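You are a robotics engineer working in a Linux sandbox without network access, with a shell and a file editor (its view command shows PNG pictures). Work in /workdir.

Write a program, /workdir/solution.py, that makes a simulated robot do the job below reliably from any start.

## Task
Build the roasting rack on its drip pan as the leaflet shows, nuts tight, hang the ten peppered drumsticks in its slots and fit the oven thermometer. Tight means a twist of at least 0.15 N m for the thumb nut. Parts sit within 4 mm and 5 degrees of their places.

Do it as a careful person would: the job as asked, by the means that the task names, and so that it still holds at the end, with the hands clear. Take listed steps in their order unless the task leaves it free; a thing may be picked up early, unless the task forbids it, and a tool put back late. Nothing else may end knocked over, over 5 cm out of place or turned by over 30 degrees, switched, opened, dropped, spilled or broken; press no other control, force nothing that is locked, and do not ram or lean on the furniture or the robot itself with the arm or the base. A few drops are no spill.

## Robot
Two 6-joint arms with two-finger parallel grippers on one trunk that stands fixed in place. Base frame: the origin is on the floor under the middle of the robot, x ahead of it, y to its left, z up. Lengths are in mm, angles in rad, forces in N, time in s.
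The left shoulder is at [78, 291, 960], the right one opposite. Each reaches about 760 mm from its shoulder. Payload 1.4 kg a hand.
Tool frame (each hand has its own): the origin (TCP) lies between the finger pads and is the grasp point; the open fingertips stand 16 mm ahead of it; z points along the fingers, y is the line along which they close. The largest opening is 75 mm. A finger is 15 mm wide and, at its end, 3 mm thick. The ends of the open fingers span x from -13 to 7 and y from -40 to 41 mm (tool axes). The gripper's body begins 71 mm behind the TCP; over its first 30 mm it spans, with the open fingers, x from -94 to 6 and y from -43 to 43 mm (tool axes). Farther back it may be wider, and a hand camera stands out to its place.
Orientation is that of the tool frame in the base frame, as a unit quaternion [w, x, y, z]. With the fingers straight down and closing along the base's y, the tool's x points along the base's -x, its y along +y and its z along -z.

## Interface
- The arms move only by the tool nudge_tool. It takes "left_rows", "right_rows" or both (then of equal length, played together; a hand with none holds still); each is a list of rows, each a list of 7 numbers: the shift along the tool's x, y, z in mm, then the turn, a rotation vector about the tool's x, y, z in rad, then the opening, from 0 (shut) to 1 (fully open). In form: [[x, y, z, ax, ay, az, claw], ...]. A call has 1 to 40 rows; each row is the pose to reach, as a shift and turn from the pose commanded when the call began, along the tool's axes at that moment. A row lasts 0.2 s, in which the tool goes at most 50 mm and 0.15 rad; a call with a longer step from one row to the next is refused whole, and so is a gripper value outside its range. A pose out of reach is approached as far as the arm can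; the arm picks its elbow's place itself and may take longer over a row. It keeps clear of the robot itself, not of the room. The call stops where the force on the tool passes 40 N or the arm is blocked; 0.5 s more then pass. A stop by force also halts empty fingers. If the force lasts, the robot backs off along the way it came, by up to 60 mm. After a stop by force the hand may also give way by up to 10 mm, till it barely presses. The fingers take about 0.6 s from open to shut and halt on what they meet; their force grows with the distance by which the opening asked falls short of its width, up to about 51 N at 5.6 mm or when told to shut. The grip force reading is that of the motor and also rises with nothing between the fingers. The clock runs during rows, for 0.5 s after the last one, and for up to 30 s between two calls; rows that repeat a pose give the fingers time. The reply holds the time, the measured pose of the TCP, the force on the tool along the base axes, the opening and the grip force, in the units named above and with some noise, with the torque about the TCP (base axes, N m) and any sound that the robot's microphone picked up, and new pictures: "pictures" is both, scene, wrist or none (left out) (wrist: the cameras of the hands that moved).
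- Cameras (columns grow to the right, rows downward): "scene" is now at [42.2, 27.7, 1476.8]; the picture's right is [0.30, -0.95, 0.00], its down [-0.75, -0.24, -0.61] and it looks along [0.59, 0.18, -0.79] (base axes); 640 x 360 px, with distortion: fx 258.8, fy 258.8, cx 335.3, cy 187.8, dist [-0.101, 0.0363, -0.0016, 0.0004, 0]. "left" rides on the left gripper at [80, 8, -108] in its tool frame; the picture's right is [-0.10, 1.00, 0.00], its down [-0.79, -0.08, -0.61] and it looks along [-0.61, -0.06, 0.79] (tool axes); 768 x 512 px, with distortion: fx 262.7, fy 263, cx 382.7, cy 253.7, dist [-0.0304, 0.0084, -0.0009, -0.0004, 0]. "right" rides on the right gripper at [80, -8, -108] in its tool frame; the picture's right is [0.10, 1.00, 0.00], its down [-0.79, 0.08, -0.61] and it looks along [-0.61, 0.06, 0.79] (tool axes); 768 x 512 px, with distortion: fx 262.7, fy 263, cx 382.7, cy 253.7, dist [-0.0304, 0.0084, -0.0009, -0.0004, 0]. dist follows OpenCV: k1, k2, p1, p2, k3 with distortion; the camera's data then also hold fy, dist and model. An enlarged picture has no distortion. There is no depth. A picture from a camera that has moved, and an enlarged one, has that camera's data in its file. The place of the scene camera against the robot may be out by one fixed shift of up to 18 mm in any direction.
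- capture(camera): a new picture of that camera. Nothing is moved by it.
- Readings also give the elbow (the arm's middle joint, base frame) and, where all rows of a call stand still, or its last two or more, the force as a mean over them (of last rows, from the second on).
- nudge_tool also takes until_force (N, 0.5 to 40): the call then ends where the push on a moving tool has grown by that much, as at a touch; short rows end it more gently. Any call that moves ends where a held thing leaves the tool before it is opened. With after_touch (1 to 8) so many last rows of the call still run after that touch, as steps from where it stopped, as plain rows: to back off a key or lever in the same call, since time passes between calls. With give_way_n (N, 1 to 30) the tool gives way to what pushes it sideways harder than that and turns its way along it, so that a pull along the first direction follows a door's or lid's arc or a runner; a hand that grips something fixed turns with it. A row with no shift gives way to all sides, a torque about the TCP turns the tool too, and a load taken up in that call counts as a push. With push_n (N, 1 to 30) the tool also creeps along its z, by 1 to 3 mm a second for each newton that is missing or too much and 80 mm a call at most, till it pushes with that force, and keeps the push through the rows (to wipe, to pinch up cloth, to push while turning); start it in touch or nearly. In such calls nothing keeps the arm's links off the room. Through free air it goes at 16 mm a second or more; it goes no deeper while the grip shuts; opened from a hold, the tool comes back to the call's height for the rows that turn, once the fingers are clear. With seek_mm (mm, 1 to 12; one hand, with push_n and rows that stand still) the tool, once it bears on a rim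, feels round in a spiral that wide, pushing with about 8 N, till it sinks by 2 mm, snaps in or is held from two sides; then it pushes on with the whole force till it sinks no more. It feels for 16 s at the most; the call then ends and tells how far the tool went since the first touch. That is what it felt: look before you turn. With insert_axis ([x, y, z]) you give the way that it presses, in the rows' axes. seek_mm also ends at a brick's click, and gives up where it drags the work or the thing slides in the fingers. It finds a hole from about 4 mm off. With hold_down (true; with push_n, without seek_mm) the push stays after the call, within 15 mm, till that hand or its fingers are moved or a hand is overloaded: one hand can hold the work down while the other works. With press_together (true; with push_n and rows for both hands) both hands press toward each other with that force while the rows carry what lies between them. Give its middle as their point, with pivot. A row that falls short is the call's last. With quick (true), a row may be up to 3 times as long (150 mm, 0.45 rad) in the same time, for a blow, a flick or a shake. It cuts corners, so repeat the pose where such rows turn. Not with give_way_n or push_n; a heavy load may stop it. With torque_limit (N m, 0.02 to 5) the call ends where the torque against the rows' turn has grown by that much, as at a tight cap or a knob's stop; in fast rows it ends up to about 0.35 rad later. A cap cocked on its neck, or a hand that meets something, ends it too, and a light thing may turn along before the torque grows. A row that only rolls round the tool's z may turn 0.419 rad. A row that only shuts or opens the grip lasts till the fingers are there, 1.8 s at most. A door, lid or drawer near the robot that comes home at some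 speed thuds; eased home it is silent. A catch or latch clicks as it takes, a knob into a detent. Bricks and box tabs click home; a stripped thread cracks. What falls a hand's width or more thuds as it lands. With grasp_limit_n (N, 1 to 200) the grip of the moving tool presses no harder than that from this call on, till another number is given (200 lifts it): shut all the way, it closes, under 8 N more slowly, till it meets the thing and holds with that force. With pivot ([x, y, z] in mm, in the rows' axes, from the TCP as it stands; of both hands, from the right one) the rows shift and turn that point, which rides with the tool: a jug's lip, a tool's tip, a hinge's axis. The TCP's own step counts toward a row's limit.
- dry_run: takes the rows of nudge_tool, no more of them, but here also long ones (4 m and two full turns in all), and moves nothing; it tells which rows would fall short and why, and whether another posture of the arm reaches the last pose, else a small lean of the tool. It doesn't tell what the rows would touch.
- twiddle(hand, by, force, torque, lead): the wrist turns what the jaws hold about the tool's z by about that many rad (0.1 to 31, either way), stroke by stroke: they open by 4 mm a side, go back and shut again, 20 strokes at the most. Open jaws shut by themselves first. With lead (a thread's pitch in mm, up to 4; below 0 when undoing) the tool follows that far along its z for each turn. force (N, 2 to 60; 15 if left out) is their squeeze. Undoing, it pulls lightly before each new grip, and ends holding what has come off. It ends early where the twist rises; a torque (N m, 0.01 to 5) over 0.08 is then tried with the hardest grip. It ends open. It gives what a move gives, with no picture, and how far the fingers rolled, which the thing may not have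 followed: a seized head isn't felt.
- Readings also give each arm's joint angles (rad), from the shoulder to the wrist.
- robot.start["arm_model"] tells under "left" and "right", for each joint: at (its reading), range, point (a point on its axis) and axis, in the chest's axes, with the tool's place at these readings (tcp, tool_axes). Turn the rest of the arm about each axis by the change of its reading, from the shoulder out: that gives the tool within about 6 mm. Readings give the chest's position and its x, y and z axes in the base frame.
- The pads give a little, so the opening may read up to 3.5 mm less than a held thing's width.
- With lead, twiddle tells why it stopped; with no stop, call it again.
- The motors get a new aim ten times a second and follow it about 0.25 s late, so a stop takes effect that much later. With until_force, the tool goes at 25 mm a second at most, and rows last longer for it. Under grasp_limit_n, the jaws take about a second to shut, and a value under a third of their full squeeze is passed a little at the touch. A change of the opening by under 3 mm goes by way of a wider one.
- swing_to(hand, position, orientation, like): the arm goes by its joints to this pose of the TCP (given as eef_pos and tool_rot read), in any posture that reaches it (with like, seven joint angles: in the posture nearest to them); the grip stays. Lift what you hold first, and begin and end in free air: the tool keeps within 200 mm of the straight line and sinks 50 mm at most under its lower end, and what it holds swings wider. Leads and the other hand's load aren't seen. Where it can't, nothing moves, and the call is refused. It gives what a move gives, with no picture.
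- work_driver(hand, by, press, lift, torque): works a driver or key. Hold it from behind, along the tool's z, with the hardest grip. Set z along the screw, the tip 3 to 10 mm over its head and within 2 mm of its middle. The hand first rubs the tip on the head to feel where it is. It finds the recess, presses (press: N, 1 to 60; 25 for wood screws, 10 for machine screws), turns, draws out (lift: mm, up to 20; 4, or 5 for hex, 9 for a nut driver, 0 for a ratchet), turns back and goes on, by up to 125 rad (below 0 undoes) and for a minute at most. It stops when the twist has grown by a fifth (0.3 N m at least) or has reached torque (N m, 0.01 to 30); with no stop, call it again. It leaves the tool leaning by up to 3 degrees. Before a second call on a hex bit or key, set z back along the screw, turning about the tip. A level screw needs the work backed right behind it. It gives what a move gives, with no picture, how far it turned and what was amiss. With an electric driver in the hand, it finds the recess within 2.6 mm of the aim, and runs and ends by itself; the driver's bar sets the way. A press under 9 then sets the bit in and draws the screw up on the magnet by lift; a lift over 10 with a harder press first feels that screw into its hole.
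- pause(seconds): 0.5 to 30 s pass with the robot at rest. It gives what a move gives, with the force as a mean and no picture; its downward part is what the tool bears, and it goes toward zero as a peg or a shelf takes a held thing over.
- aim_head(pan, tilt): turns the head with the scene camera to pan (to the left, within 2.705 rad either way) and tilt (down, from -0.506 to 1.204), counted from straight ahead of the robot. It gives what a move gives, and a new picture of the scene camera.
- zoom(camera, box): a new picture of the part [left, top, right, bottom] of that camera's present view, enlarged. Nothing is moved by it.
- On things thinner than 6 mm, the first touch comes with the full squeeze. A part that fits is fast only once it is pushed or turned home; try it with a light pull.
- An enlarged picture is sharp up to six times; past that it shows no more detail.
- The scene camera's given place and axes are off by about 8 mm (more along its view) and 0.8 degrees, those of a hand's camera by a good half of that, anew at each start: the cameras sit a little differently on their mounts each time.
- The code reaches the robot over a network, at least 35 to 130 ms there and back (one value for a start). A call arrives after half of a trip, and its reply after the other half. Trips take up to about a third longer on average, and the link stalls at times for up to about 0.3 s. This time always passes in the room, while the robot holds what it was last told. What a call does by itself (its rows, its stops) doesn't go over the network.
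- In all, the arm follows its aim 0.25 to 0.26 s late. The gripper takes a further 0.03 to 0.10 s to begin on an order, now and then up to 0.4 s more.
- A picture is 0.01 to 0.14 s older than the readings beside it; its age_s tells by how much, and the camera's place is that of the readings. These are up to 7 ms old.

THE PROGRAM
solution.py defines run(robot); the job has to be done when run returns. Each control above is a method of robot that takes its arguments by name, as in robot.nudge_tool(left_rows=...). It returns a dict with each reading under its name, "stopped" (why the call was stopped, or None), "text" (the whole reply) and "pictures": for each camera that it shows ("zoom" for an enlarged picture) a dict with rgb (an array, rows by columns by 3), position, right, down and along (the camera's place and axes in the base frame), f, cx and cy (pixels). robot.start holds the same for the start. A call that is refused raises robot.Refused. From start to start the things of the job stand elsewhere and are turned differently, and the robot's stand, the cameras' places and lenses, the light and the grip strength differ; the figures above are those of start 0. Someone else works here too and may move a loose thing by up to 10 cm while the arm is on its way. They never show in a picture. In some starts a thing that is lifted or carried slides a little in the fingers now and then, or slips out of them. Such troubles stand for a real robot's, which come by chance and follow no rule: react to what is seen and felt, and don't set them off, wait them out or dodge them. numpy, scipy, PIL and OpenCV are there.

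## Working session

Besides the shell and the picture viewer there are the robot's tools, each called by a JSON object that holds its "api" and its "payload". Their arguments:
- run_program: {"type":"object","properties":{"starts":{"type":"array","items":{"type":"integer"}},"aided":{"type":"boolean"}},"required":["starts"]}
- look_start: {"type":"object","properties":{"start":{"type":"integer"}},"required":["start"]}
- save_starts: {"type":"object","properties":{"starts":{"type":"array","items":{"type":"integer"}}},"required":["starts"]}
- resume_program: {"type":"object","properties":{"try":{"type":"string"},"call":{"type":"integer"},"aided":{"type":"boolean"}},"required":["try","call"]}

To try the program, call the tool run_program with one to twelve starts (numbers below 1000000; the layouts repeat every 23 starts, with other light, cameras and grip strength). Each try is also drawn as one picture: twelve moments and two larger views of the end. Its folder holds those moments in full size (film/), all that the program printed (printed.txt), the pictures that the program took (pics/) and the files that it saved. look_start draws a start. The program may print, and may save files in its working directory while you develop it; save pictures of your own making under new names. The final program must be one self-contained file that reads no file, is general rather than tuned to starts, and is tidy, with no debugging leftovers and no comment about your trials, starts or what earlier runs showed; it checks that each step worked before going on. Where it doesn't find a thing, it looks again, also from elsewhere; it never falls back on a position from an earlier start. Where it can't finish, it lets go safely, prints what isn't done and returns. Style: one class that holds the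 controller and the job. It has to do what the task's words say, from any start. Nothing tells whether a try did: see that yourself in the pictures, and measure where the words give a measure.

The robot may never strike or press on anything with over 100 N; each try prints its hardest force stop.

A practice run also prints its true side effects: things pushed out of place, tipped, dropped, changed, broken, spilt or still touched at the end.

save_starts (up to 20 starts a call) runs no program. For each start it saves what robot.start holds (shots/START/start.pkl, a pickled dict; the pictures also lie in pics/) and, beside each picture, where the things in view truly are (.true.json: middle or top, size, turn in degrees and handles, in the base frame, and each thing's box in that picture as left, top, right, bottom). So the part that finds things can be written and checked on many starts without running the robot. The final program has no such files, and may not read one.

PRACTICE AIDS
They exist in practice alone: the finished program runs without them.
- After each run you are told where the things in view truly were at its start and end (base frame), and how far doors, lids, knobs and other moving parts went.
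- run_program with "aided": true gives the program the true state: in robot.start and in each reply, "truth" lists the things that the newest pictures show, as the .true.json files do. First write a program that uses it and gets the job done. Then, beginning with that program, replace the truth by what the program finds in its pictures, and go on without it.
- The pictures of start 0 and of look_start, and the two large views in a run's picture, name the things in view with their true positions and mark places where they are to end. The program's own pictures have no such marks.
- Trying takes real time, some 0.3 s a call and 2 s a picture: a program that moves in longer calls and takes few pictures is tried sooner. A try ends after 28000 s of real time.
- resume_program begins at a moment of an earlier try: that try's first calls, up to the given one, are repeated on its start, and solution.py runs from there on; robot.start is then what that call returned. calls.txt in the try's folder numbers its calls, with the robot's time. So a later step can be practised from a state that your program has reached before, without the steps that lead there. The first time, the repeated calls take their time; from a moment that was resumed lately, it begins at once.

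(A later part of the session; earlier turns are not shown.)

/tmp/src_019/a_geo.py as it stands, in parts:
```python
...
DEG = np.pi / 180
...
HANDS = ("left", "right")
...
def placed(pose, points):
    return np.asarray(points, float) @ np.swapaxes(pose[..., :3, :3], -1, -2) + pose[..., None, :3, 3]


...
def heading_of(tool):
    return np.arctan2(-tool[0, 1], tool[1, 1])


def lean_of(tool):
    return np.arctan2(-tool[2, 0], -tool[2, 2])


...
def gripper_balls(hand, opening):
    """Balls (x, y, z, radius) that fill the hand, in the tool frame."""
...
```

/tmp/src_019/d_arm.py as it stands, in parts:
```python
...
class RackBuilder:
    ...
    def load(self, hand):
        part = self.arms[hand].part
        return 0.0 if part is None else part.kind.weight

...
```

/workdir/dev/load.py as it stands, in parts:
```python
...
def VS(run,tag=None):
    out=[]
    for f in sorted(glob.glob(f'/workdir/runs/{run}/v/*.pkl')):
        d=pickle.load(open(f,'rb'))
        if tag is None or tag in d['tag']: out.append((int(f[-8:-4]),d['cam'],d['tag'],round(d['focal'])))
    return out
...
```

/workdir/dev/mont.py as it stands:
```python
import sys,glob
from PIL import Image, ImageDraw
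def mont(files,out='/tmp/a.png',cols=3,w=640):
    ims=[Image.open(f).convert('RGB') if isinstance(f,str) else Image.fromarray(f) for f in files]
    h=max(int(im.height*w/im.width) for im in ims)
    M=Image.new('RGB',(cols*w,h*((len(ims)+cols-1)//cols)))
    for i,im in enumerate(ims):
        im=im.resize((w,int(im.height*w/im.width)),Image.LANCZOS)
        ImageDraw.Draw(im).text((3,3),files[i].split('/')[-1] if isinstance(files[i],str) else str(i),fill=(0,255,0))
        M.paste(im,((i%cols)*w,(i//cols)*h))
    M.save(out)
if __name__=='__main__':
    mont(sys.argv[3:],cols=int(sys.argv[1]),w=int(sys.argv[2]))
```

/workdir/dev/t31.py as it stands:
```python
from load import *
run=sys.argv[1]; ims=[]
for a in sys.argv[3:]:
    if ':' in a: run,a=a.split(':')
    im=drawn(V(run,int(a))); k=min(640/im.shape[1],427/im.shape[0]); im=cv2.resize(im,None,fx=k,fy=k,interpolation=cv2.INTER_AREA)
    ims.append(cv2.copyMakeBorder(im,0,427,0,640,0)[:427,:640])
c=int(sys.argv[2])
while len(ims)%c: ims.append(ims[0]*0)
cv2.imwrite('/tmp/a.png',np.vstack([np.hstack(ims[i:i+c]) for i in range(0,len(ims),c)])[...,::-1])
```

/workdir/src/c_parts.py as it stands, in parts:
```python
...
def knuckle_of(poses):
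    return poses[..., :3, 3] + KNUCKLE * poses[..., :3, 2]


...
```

View /tmp/a.png

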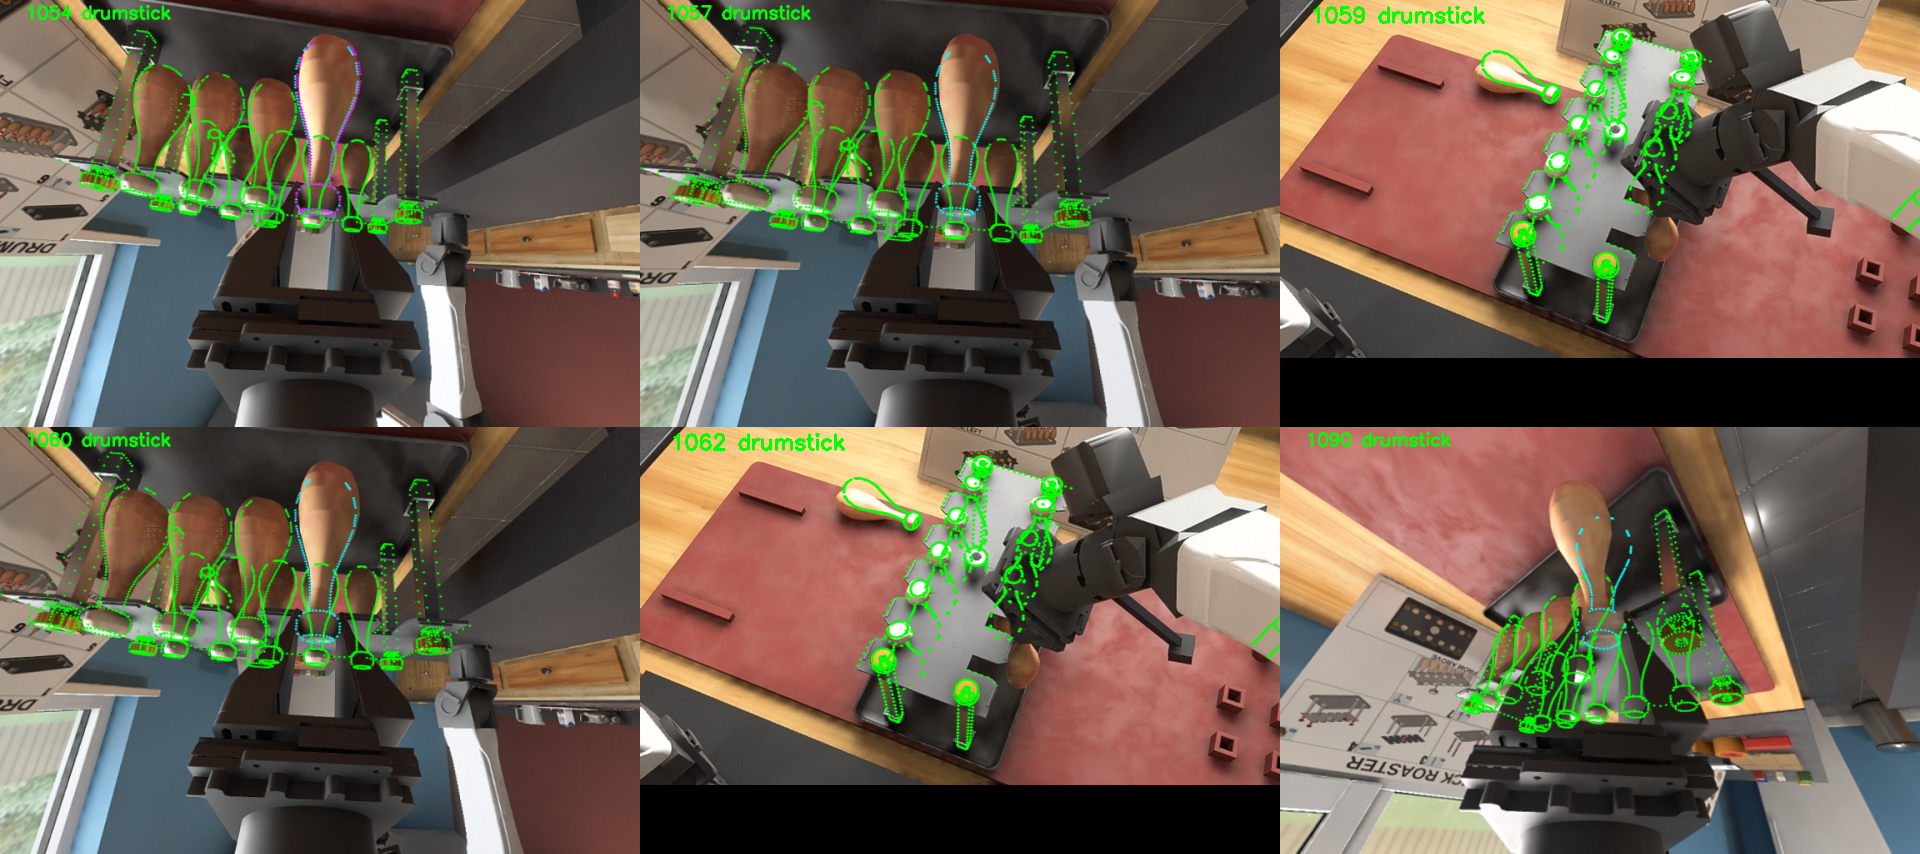

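```bash
cd /workdir/dev; cat > t91.py <<'E'
from load import *
import re
for run in sys.argv[1:]:
    log=open(f'/workdir/runs/{run}/log.txt').read()
    print(run)
    for n,cam,tag,f in VS(run,'drum'):
        if cam in HANDS and f<270:
            d=pickle.load(open(f'/workdir/runs/{run}/v/{n:04d}.pkl','rb'))
            if d['hold'] is None: continue
            T=d['tool']; k=knuckle_of(T@d['hold'][1])
            if abs(k[1])<125 and k[2]<945:
                b=gripper_balls(cam,d['width']); c=placed(T,b[:,:3]); low=(c[:,2]-b[:,3]); i=low.argmin()
                print('  ',n,cam[0],'kn',k.round(1),'h%d l%d'%(heading_of(T)/DEG,lean_of(T)/DEG),'lowest %.1f at y %.1f'%(low[i]-907,c[i,1]))
E
python t91.py 020_start53 020_start46 | head -70; grep -n "lip\|LIP" -r ../src | head
```

```text
020_start53
   851 l kn [110.  109.4 921.2] h-37 l31 lowest 6.5 at y 98.9
   854 l kn [106.   48.3 918.3] h-37 l31 lowest 3.5 at y 61.2
   875 l kn [ 51.9 109.7 920.5] h-89 l19 lowest 4.9 at y 111.2
   878 l kn [ 53.   45.3 919.9] h-90 l20 lowest 4.4 at y 46.7
   899 l kn [  0.4 107.3 926.7] h-90 l11 lowest 12.0 at y 109.3
   902 l kn [ -1.8  47.  921. ] h-89 l11 lowest 6.3 at y 49.1
   923 l kn [-52.8 107.3 922.6] h-89 l21 lowest 7.1 at y 108.0
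   926 l kn [-55.8  46.7 922. ] h-90 l21 lowest 6.5 at y 47.4
   948 r kn [-103.3  104.8  924.2] h44 l35 lowest 9.9 at y 116.8
   951 r kn [-108.2   43.2  919. ] h45 l39 lowest 3.0 at y 35.5
   972 r kn [ 106.9 -113.7  920.5] h37 l41 lowest 3.6 at y -101.2
   975 r kn [108.5 -44.6 919. ] h37 l41 lowest 2.0 at y -32.1
   998 r kn [  56.2 -110.3  922.9] h89 l38 lowest 5.2 at y -112.8
   1001 r kn [ 57.2 -65.4 921.1] h87 l36 lowest 3.5 at y -68.9
   1023 r kn [  -2.1 -108.3  921.9] h89 l33 lowest 4.2 at y -109.5
   1026 r kn [ -0.1 -48.6 920.4] h89 l34 lowest 2.4 at y -49.6
   1054 r kn [ -52.2 -107.2  927.6] h89 l40 lowest 9.2 at y -107.6
   1057 r kn [-52.7 -71.1 917.1] h87 l36 lowest -1.0 at y -72.9
   1060 r kn [-50.9 -70.9 917.2] h88 l36 lowest -0.9 at y -72.5
   1126 l kn [ -53.6 -102.   917.2] h-89 l20 lowest 5.4 at y -102.5
   1129 l kn [-54.8 -45.6 922.3] h-92 l-12 lowest 6.6 at y -51.2
   1170 r kn [-56.  -45.5 921.9] h90 l29 lowest 7.3 at y -44.4
   1199 r kn [-52.4 -45.9 923.4] h89 l29 lowest 8.5 at y -47.2
   1202 r kn [-50.8 -45.6 923.3] h89 l29 lowest 8.4 at y -46.8
020_start46
   776 l kn [105.6 108.2 920.9] h-37 l32 lowest 5.4 at y 119.7
   779 l kn [107.3  45.2 920.8] h-37 l33 lowest 5.4 at y 56.7
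   800 l kn [ 55.1 105.1 924.5] h-82 l33 lowest 8.8 at y 107.5
   803 l kn [ 55.5  47.2 920.8] h-82 l33 lowest 5.2 at y 49.6
   822 l kn [  0.3 106.  924.4] h-90 l32 lowest 7.9 at y 107.9
   825 l kn [  1.2  46.5 923. ] h-90 l34 lowest 6.2 at y 48.0
   851 l kn [  0.4  44.7 922.4] h-89 l29 lowest 9.4 at y 45.4
   870 l kn [-51.  106.7 921.9] h-90 l17 lowest 6.4 at y 107.1
   873 l kn [-52.9  45.5 922.7] h-90 l18 lowest 7.2 at y 45.8
   900 l kn [-106.6  106.5  929.1] h-44 l-4 lowest 11.4 at y 116.1
   903 l kn [-108.1   44.5  923.4] h-45 l-3 lowest 5.2 at y 53.7
   928 l kn [-107.7   47.6  922.7] h-44 l29 lowest 9.4 at y 58.1
   950 r kn [ 107.2 -107.   926.7] h37 l39 lowest 10.8 at y -118.0
   953 r kn [106.7 -46.5 922. ] h37 l39 lowest 6.0 at y -33.9
   975 r kn [  52.2 -108.7  924. ] h74 l42 lowest 7.5 at y -111.8
   980 r kn [ 52.6 -49.4 921. ] h74 l42 lowest 4.5 at y -53.0
   1005 r kn [  -4.3 -107.4  920.4] h74 l34 lowest 3.5 at y -102.6
   1008 r kn [ -2.1 -44.4 922.7] h75 l34 lowest 5.8 at y -39.6
   1034 l kn [ -2.2 -43.8 923.2] h-90 l30 lowest 10.9 at y -44.4
   1056 r kn [ -60.1 -106.6  917.5] h90 l29 lowest -0.2 at y -107.9
   1059 r kn [-56.2 -46.2 923.4] h89 l30 lowest 5.5 at y -47.4
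   1087 r kn [-108.  -106.8  926.6] h45 l19 lowest 4.9 at y -96.6
   1090 r kn [-108.7  -79.3  920.2] h44 l14 lowest -2.5 at y -70.6
../src/e_look.py:41:        self.gains[camera] = self.gains[camera] * np.clip(MAT_COLOUR / np.median(colours / colours[:, 1:2], 0), 0.8, 1.25)
../src/e_look.py:45:        middle = np.clip(middle, half, size - half)
../src/e_look.py:54:        half = size / 2 * np.clip((np.ptp(pixels, axis=0) / size).max(), 1 / most, 0.9)
../src/b_vis.py:79:    flat = np.clip(pixels, -9, 9999).reshape(-1, 2).astype(np.float32)
../src/b_vis.py:114:    best = np.clip(np.argmax(steps * np.exp(-0.5 * (offsets / reach) ** 2), 1), 1, len(offsets) - 2)
../src/b_vis.py:116:    offset = offsets[best] + 0.5 * np.clip(0.5 * (before - after) / np.minimum(before - 2 * peak + after, -1e-6), -1, 1)
../src/b_vis.py:150:    return 500 * np.clip(cv2.GaussianBlur(np.log(view.soft + 10) @ np.float32([1, -2, 1]), (0, 0), 1), 0.1, 0.3)[..., None]
../src/b_vis.py:195:        cv2.circle(mask, tuple(int(v) for v in np.clip(pixel, -5000, 5000)), int(radius), 255, -1)
../src/f_find.py:148:        """The held part's place, by where the hand's camera, which has not moved since the view, sees what it slips into or over."""
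../src/f_find.py:181:        for slip in range(-6, 40 if kind is LEG else 10, 3) if fit.share < 0.85 and kind is not THERMOMETER else ():
```

```bash
cd /workdir/runs; f(){ awk -v a=$2 -v b=$3 '{n=substr($1,2)+0; if(n>=a&&n<=b) print}' 020_start$1/log.txt | cut -c1-190| grep -v "  look .* 0\.[6-9]"; }; echo == 77; f 77 1075 1106; f 77 1205 1345; echo == 55; f 55 955 1022;  f 55 1190 1245; cd ../dev; python t91.py 020_start77 020_start55 | awk '$0~/lowest (-|0|1\.|2\.)/ || /start/ || / 1[012][0-9][0-9] /' | head -50
```

```text
== 77
[1077 2152s]   look left UNMATCHED
[1078 2152s]   close True [136.7 231.8 767.4] t91 y-88
[1082 2162s]   settle 3 [-0.5  1.2  0.7]
[1084 2168s]   picked True left [131.1 222.7 929.3] F [ 0.  -1.5 -3.6] w 26.4
[1085 2168s]   hold 58 0.42 [ 0.6  1.1 -0.6] [-12.5   3.2   1.7] w 26.4 tilt 10.7
[1085 2168s]   straight h-45 l20 r0 -> h-45 l31 r-5 askew 13.1 kn [-0.9 -0.4  8.1]
[1090 2174s]   hold 57 0.43 [-4.2  0.5 -0.8] [-6.7 -6.4  1. ] w 26.4 tilt 6.7
[1090 2174s]   straight h-45 l31 r-5 -> h-45 l31 r-5 askew 6.8 kn [-4.3 -0.8  7. ]
[1096 2186s]   settle 3 [-3.  26.3  3.4]
[1103 2195s]   fitted drumstick scene 0.00 [-99.4  56.6 906.9] off [ 8.6 12.1 -0.1] [-0.3 -0.5  6. ] TRUE [([-52.0, 47.0, 858.0], -91.0, 0)]
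[1104 2200s]   aim_hand [-108.   44.  915.] left
[1106 2200s]   fitted drumstick left 0.00 [-108.    51.1  907.7] off [0.  6.6 0.7] [-0.1  0.2 -5.2] TRUE [([-52.0, 47.0, 858.0], -91.0, 0)]
[1106 2200s] RECOVER <run_path>.Trouble: a drumstick is not in its place ['insist', 'fit_with_checkpoints', 'fit', 'fit', 'hang_drumstick', 'confirm']
[1208 2361s]   look right 98 0.56 [-0.4 -1.  -0.7] [-0.2 -0.   0.4]
[1209 2361s]   close True [  75.7 -233.6  768.8] t95 y92
[1213 2371s]   settle 3 [-1.  -0.3 -2.6]
[1215 2377s]   picked True right [  71.3 -224.9  924.3] F [ 0.   0.2 -4. ] w 26.4
[1218 2378s]   hold 59 0.45 [ 1.3 -2.   0.6] [12.5  1.6 -1.1] w 26.4 tilt 11.1
[1218 2378s]   straight h67 l29 r0 -> h67 l30 r4 askew 7.2 kn [ 0.8 -0.5  7.8]
[1220 2381s]   hold 20 0.51 [-6.6  0.2 -0.1] [  3.4 -47.7  -1. ] w 26.4 tilt 47.5
[1220 2381s]   straight h67 l30 r4 -> h67 l30 r4 askew 48.2 kn [0.7 0.2 7. ]
[1223 2385s]   look right 88 0.59 [-0.2 -1.  -0.1] [-0.2 -0.   0.2]
[1226 2393s]   settle 3 [ 2.1 -3.4  3.1]
[1233 2403s]   fitted drumstick scene 0.00 [  5.4 -46.8 907.8] off [ 5.4 -2.3  0.8] [0.  0.1 1.9] TRUE [([-9.0, -65.0, 857.0], 69.0, 8)]
[1234 2408s]   aim_hand [  0. -44. 915.] left
[1236 2408s]   fitted drumstick left 0.30 [ -3.8 -67.5 907.6] off [ -3.8 -23.    0.6] [0.1 0.3 3.8] TRUE [([-9.0, -65.0, 857.0], 69.0, 8)]
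[1236 2408s] RECOVER <run_path>.Trouble: a drumstick sits 23.3 mm off its place ['insist', 'fit_with_checkpoints', 'fit', 'fit', 'hang_drumstick', 'confirm']
[1239 2415s] STEP drumstick [  0.  -44.5 907. ]
[1239 2415s] PICK right drumstick [ -4.3 -67.4 827.6] t0 y-12 at 8.0 d11 h75 l29 r0 -> [  0. -44. 907.] t0 h67 l29 r0
[1242 2421s]   fitted drumstick right 0.41 [ -2.4 -71.1 907.3] off [ 1.4 -3.7 -0.2] [ -0.6   0.6 -15.1] TRUE [([-9.0, -65.0, 857.0], 69.0, 8)]
[1242 2421s]   close True [ -3.6 -71.6 827.4] t1 y20
[1246 2428s]   picked True right [ -1.7 -78.5 928.1] F [-5.8 -2.5 -3.7] w 26.2
[1250 2435s]   settle 2 [-0.4  0.1  1.6]
[1257 2445s]   fitted drumstick scene 0.44 [ -3.5 -41.1 908.2] off [-3.5  3.4  1.2] [-0.  -0.1  0.4] TRUE [([-2.0, -42.0, 858.0], 69.0, 0)]
[1258 2451s]   aim_hand [  0. -44. 915.] right
[1260 2451s]   fitted drumstick right 0.51 [ -3.4 -42.2 907.1] off [-3.4  2.3  0.1] [  0.    0.1 -19.3] TRUE [([-2.0, -42.0, 858.0], 69.0, 0)]
[1260 2451s] RECOVER <run_path>.Trouble: a drumstick sits 4.1 mm off its place ['insist', 'fit_with_checkpoints', 'fit', 'fit', 'hang_drumstick', 'confirm']
[1263 2457s] STEP drumstick [  0.  -44.5 907. ]
[1263 2457s] PICK right drumstick [ -3.5 -42.2 827.1] t0 y-30 at 8.0 d11 h67 l29 r0 -> [  0. -44. 907.] t0 h67 l29 r0
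[1266 2463s]   fitted drumstick right 0.46 [ -2.5 -41.3 906.4] off [ 0.8  0.9 -0.7] [-0.4  0.5 -1.4] TRUE [([-2.0, -42.0, 858.0], 69.0, 0)]
[1266 2463s]   close True [ -3.4 -41.8 826.4] t1 y28
[1270 2473s]   settle 3 [ 0.5  0.7 -1.4]
[1272 2476s]   picked True right [ -1.9 -43.8 926.4] F [-8.8 -5.2 -4.4] w 26.2
[1276 2478s]   look right 77 0.54 [-0.  -0.2  0.3] [-0.  -0.1  0.2]
[1279 2486s]   settle 3 [-0.1 -0.3 -1.6]
[1286 2496s]   fitted drumstick scene 0.44 [ -1.9 -42.7 906.2] off [-1.9  1.8 -0.8] [ 0.1 -0.2 -1.3] TRUE [([-2.0, -43.0, 858.0], 70.0, 0)]
[1286 2496s] STEP drumstick [-54.  -44.5 907. ]
[1286 2496s] PICK right drumstick [ 133.4 -231.7  768.3] t93 y87 at 8.0 d8 h59 l47 r-1 -> [-54. -44. 907.] t0 h90 l29 r0
[1290 2504s]   look right UNMATCHED
[1291 2504s] RECOVER <run_path>.Trouble: a drumstick is no longer where it was ['insist', 'fit_with_checkpoints', 'fit', 'fit', 'hang_drumstick', 'bring', 'pick_up', 'pick_up', 'close_look',
[1294 2512s] STEP drumstick [-54.  -44.5 907. ]
[1294 2512s]   reclaim?
[1297 2514s]   fitted drumstick scene 0.00 [-47.  -60.  907.5] off [  7.  -15.5   0.5] [  0.4   0.2 -26.6] TRUE [([-2.0, -43.0, 858.0], 70.0, 0)]
[1311 2516s] stock drumstick [-106.9  140.2  768.3] t93 y-83 [ 141.3 -247.7  768.3] t93 y89
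[1311 2516s] PICK right drumstick [ 141.3 -247.7  768.3] t93 y89 at 8.0 d8 h62 l47 r-1 -> [-54. -44. 907.] t0 h90 l29 r0
[1315 2528s]   look right UNMATCHED
[1316 2528s]   close True [ 132.5 -234.3  769. ] t94 y86
[1316 2528s]   picked False right [ 132.2 -181.9  822.8] F [-5.5 -0.5  1.6] w 44.2
[1316 2528s] PICK right drumstick [ 132.5 -234.3  769. ] t94 y86 at 8.0 d8 h58 l45 r-1 -> [-54. -44. 907.] t0 h90 l29 r0
[1320 2532s]   look right 75 0.57 [ 0.5 -0.3  0.5] [ 0.  -0.1 -0.1]
[1321 2532s] RECOVER <run_path>.Trouble: a drumstick is no longer where it was ['insist', 'fit_with_checkpoints', 'fit', 'fit', 'hang_drumstick', 'bring', 'pick_up', 'pick_up', 'close_look',
[1324 2541s] STEP drumstick [-54.  -44.5 907. ]
[1324 2541s]   reclaim?
[1327 2543s]   fitted drumstick scene 0.00 [-47.  -60.2 907.8] off [  7.  -15.7   0.8] [  0.6   0.3 -25. ] TRUE [([-2.0, -43.0, 858.0], 70.0, 0)]
[1341 2545s] stock drumstick [-106.9  140.2  768.3] t93 y-83
[1341 2545s] RECOVER <run_path>.Trouble: no drumstick is within reach ['insist', 'fit_with_checkpoints', 'fit', 'fit', 'hang_drumstick', 'bring', 'next_move', 'clearing_move']
[1343 2551s] STEP drumstick [-54.  -44.5 907. ]
[1343 2551s]   reclaim?
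== 55
[956 2159s]   settle 3 [0.  0.6 1.3]
[963 2170s]   fitted drumstick scene 0.42 [-54.   45.4 907.3] off [-0.   0.9  0.3] [-0.1 -0.1 10. ] TRUE [([-54.0, 45.0, 858.0], -92.0, 0)]
[963 2170s] STEP drumstick [-108.    44.5  907. ]
[963 2170s] PICK left drumstick [133.  231.1 768.2] t93 y-87 at 8.0 d8 h-71 l47 r0 -> [-108.   44.  907.] t0 h-45 l20 r0
[967 2178s]   look left UNMATCHED
[968 2178s] RECOVER <run_path>.Trouble: a drumstick is no longer where it was ['insist', 'fit_with_checkpoints', 'fit', 'fit', 'hang_drumstick', 'bring', 'pick_up', 'pick_up', 'close_look', 
[971 2186s] STEP drumstick [-108.    44.5  907. ]
[971 2186s]   reclaim?
[974 2187s]   fitted drumstick scene 0.00 [-116.    39.5  906.1] off [-8.  -5.  -0.9] [-0.1  0.1  1.9] TRUE [([-54.0, 45.0, 858.0], -92.0, 0)]
[982 2189s] stock drumstick [-140.3 -231.4  768.3] t93 y88 [ -62.9 -231.3  768.3] t93 y94 [  -3.5 -231.5  768.3] t93 y87 [  74.4 -231.7  768.3] t93 y94 [ 133.4 -231.8  768.3] t93 y86
[982 2189s] PICK right drumstick [-140.3 -231.4  768.3] t93 y88 at 8.0 d8 h87 l26 r0 -> [-108.   44.  907.] t0 h45 l29 r0
[986 2203s]   look right 111 0.53 [ 0.  -0.7  0.1] [-0.1 -0.  -0.1]
[987 2203s]   close True [-142.8 -230.7  768.3] t93 y87
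[990 2212s]   settle 2 [-0.8 -0.5  0.5]
[992 2218s]   picked True right [-143.4 -219.3  932. ] F [ 0.2  0.8 -4.3] w 25.8
[993 2218s]   hold 96 0.70 [ 2.8 -0.3 -1.9] [ 0.1 24.   0.2] w 25.8 tilt 24.0
[993 2218s]   straight h45 l29 r0 -> h44 l43 r0 askew 0.1 kn [-0.5 -0.3  6.7]
[993 2218s] RECOVER <run_path>.Trouble: no free way for the right arm ['insist', 'fit_with_checkpoints', 'fit', 'fit', 'hang_drumstick', 'glide', 'travel', 'route', 'route']
[1001 2240s] STEP drumstick [-108.    44.5  907. ]
[1001 2240s]   reclaim?
[1004 2242s]   fitted drumstick scene 0.00 [-115.8   39.7  906.1] off [-7.8 -4.8 -0.9] [ 0.2 -0.   5.1] TRUE [([-54.0, 45.0, 858.0], -92.0, 0)]
[1012 2243s] stock drumstick [-142.8 -230.7  768.3] t93 y87 [ -62.9 -231.3  768.3] t93 y94 [  -3.5 -231.5  768.3] t93 y87 [  74.4 -231.7  768.3] t93 y94 [ 133.4 -231.8  768.3] t93 y86
[1012 2243s] PICK right drumstick [-142.8 -230.7  768.3] t93 y87 at 8.0 d8 h87 l26 r0 -> [-108.   44.  907.] t0 h22 l29 r0
[1014 2255s]   look right 116 0.59 [ 0.1 -1.2 -0.5] [-0.3 -0.1  0. ]
[1015 2255s]   close True [-139.6 -229.7  767.8] t94 y89
[1019 2266s]   picked True right [-139.6 -219.2  929.7] F [-0.9  1.7 -4.9] w 26.0
[1020 2266s]   hold 94 0.70 [ 2.4 -0.2 -2.3] [-0.6 22.   0.8] w 26.0 tilt 21.9
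[1020 2266s]   straight h22 l29 r0 -> h22 l41 r0 askew 0.1 kn [-0.1 -0.3  6.5]
[1020 2266s] RECOVER <run_path>.Trouble: no free way for the right arm ['insist', 'fit_with_checkpoints', 'fit', 'fit', 'hang_drumstick', 'glide', 'travel', 'route', 'route']
[1192 2592s]   look right 71 0.53 [0.6 0.3 1.6] [ 0.3 -0.2 -0.1]
[1192 2592s]   hold 34 0.37 [-4.  -0.6  2.2] [  3.9 -35.3  -1.7] w 26.8 tilt 35.8
[1192 2592s]   straight h90 l29 r0 -> h89 l20 r1 askew 17.0 kn [ 1.5 -0.1  7.6]
[1199 2600s]   look right 89 0.54 [-0.8 -1.2 -0.4] [-0.3  0.2 -0.1]
[1199 2600s]   hold 16 0.38 [-5.2 -1.3 -0.4] [  8.6 -36.2  -3. ] w 26.8 tilt 36.4
[1199 2600s]   straight h89 l20 r1 -> h89 l20 r1 askew 37.1 kn [ 1.4 -0.2  7. ]
[1204 2606s]   look right UNMATCHED
[1207 2615s]   settle 3 [-1.4 -0.9  1.4]
[1214 2625s]   fitted drumstick scene 0.44 [-57.1 -60.7 908.2] off [ -3.1 -16.2   1.2] [ 0.3 -0.3 -8.8] TRUE [([-57.0, -59.0, 858.0], 90.0, 0)]
[1215 2631s]   aim_hand [-54. -44. 915.] right
[1217 2631s]   fitted drumstick right 0.35 [-56.7 -59.8 907.8] off [ -2.7 -15.3   0.8] [  0.3  -0.6 -11.2] TRUE [([-57.0, -59.0, 858.0], 90.0, 0)]
[1217 2631s] RECOVER <run_path>.Trouble: a drumstick sits 15.6 mm off its place ['insist', 'fit_with_checkpoints', 'fit', 'fit', 'hang_drumstick', 'confirm']
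[1220 2637s] STEP drumstick [-54.  -44.5 907. ]
[1220 2637s] PICK right drumstick [-55.9 -59.4 827.8] t1 y-153 at 8.0 d11 h90 l29 r0 -> [-54. -44. 907.] t0 h90 l29 r0
[1223 2644s]   fitted drumstick right 0.43 [-55.9 -60.2 906.7] off [ 0.9 -0.4 -1.1] [0.8 0.5 4.1] TRUE [([-57.0, -59.0, 858.0], 90.0, 0)]
[1223 2644s]   close True [-55.8 -58.7 826.7] t1 y-91
[1226 2651s]   settle 2 [0.1 0.5 0.1]
[1228 2654s]   picked True right [-57.4 -64.7 930.6] F [ 2.7  0.8 -3.2] w 26.0
[1232 2657s]   look right UNMATCHED
[1234 2663s]   settle 2 [-0.2 -0.7 -0.2]
[1241 2673s]   fitted drumstick scene 0.38 [-52.6 -44.6 907.5] off [ 1.4 -0.1  0.5] [-0.  -0.1 -0.9] TRUE [([-52.0, -43.0, 858.0], 90.0, 0)]
[1241 2673s] STEP drumstick [-108.   -44.5  907. ]
[1241 2673s] RECOVER <run_path>.Trouble: no drumstick is within reach ['insist', 'fit_with_checkpoints', 'fit', 'fit', 'hang_drumstick', 'bring', 'next_move', 'clearing_move']
[1243 2675s] STEP drumstick [-108.   -44.5  907. ]
[1243 2675s]   reclaim?
020_start77
   1014 l kn [ 54.7 107.4 918.3] h-67 l26 lowest 3.4 at y 112.8
   1017 l kn [ 52.7  44.9 921.4] h-67 l26 lowest 6.5 at y 50.3
   1035 l kn [  2.  104.6 923.1] h-89 l30 lowest 7.0 at y 105.7
   1038 l kn [  0.1  43.7 922.6] h-89 l29 lowest 6.6 at y 45.1
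   1060 l kn [-53.1 105.9 925.2] h-90 l37 lowest 7.6 at y 106.8
   1063 l kn [-54.6  44.  921.3] h-89 l36 lowest 3.8 at y 45.0
   1090 l kn [-106.8  103.5  929.2] h-45 l30 lowest 8.8 at y 116.6
   1093 l kn [-112.    74.6  920.6] h-43 l26 lowest 1.4 at y 88.9
   1138 r kn [-109.2  107.2  920.1] h45 l26 lowest 9.6 at y 96.7
   1141 r kn [-107.9   46.3  921. ] h45 l26 lowest 10.7 at y 35.8
   1162 r kn [ 103.8 -107.3  923.4] h37 l51 lowest 8.8 at y -116.9
   1165 r kn [106.4 -44.5 922.1] h37 l51 lowest 7.6 at y -54.2
   1191 r kn [  50.1 -106.5  921.3] h60 l36 lowest 6.3 at y -112.2
   1194 r kn [ 52.4 -44.1 922.4] h59 l36 lowest 7.4 at y -49.9
   1220 r kn [  -4.8 -105.7  921.1] h67 l29 lowest 3.3 at y -110.9
   1223 r kn [ -1.8 -43.8 925.2] h67 l30 lowest 7.5 at y -48.9
   1248 r kn [ -0.4 -43.2 924.5] h74 l29 lowest 11.1 at y -49.5
   1274 r kn [ -1.2 -45.1 921.4] h66 l29 lowest 7.5 at y -38.1
020_start55
   904 l kn [ 51.8  45.1 919.9] h-59 l43 lowest 2.8 at y 50.6
   1085 r kn [-110.9  102.7  917. ] h53 l36 lowest -0.8 at y 113.3
   1088 r kn [-106.8   41.5  919.7] h53 l40 lowest 2.2 at y 35.0
   1111 r kn [ 105.9 -105.7  920.7] h38 l39 lowest 4.4 at y -115.3
   1114 r kn [107.3 -43.5 918.3] h37 l38 lowest 2.2 at y -53.3
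   1138 r kn [  55.2 -106.7  921.1] h68 l40 lowest 4.4 at y -98.2
   1141 r kn [ 53.8 -46.1 919.2] h67 l40 lowest 2.6 at y -37.5
   1166 r kn [  -1.4 -106.   919. ] h75 l47 lowest 2.0 at y -108.6
   1169 r kn [  1.8 -43.4 920.7] h75 l48 lowest 3.8 at y -45.9
   1197 r kn [ -54.9 -105.1  922.6] h90 l20 lowest 6.4 at y -105.4
   1202 r kn [-56.  -45.7 919.5] h90 l19 lowest 2.6 at y -46.1
   1230 r kn [-51.9 -42.4 920. ] h90 l29 lowest 7.6 at y -41.6
```

```bash
cd /workdir/dev; python - <<'E'
from load import *
print([v for v in VS('020_start77') if 1286<v[0]<1322])
print([v for v in VS('020_start55') if 963<v[0]<970])
E
python t31.py 020_start77 3 1288 1291 1318 1321 020_start55:965 020_start55:968
```

```text
[(1288, 'right', 'drumstick', 263), (1289, 'scene', 'drumstick', 339), (1290, 'scene', 'drumstick', 692), (1291, 'right', 'drumstick', 341), (1293, 'scene', 'drumstick', 339), (1294, 'scene', 'drumstick', 692), (1295, 'scene', 'drumstick', 339), (1296, 'scene', 'drumstick', 692), (1297, 'scene', 'drumstick', 1674), (1298, 'scene', 'drumstick', 339), (1299, 'scene', 'drumstick', 356), (1311, 'scene', 'drumstick', 1222), (1313, 'right', 'drumstick', 263), (1314, 'scene', 'drumstick', 339), (1315, 'scene', 'drumstick', 692), (1316, 'right', 'drumstick', 369), (1318, 'right', 'drumstick', 263), (1319, 'scene', 'drumstick', 339), (1320, 'scene', 'drumstick', 692), (1321, 'right', 'drumstick', 449)]
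[(965, 'left', 'drumstick', 263), (966, 'scene', 'drumstick', 248), (967, 'scene', 'drumstick', 692), (968, 'left', 'drumstick', 284)]
```

View /tmp/a.png

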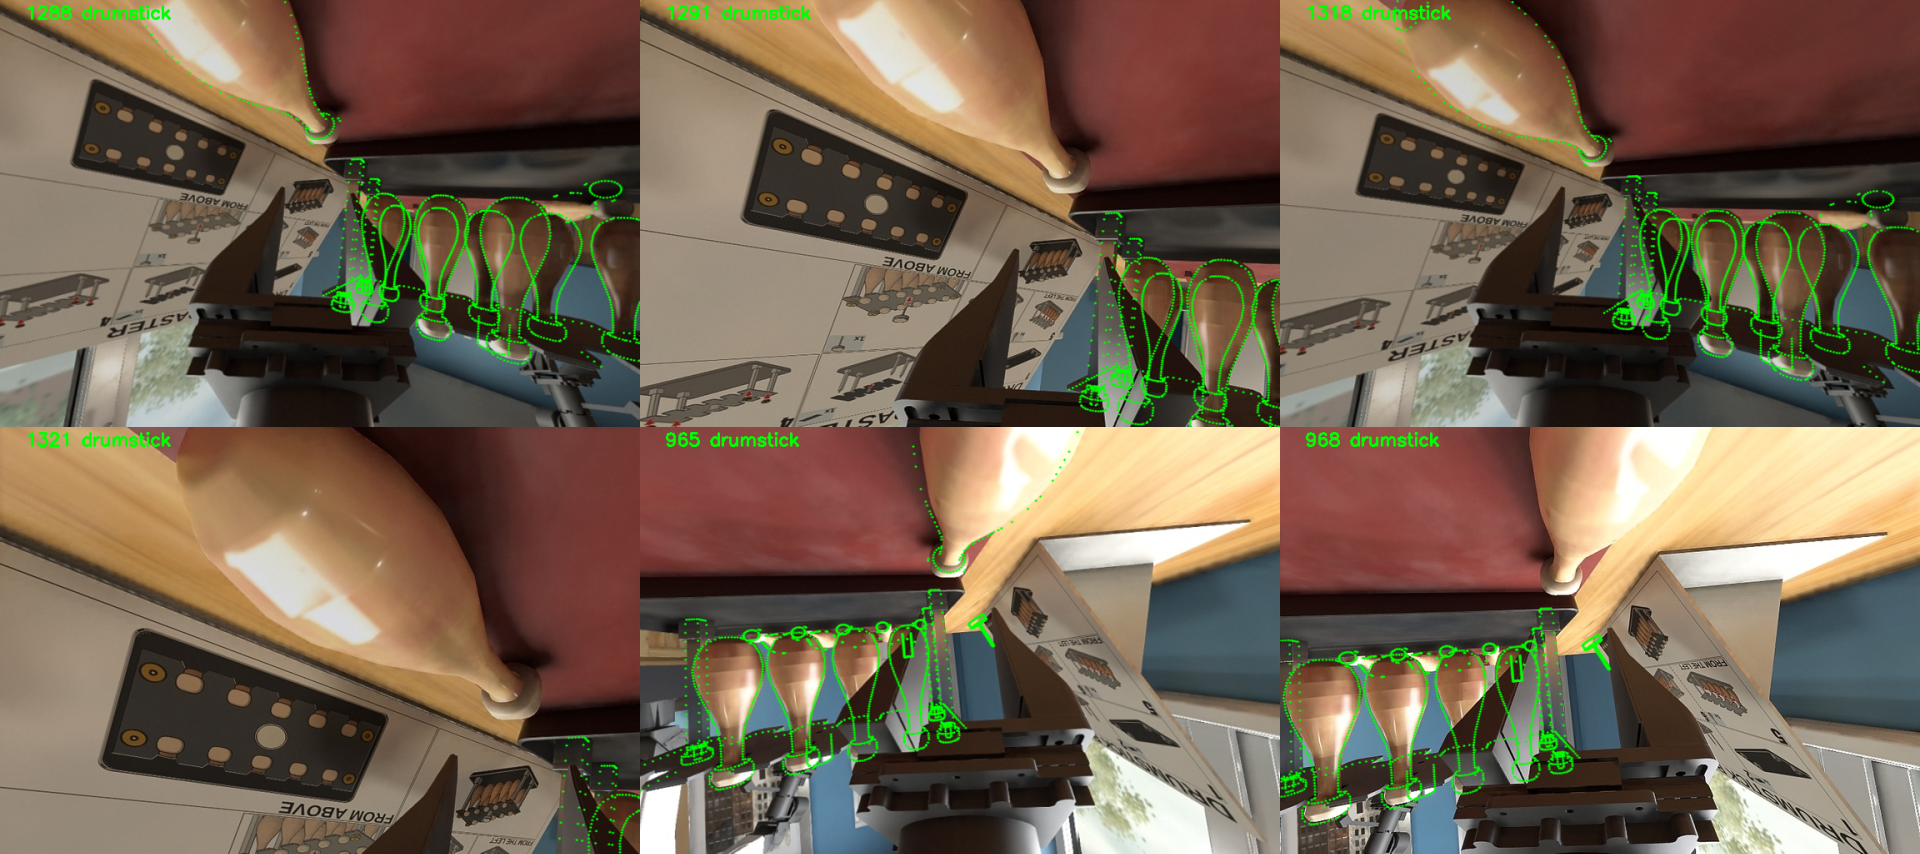

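```bash
cd /workdir/dev; python t31.py 020_start77 3 1085 1090 1216 1220 020_start55:1190 020_start55:1197 020_start53:1122 020_start53:1126 020_start46:1087
```

```text
(no output)
```

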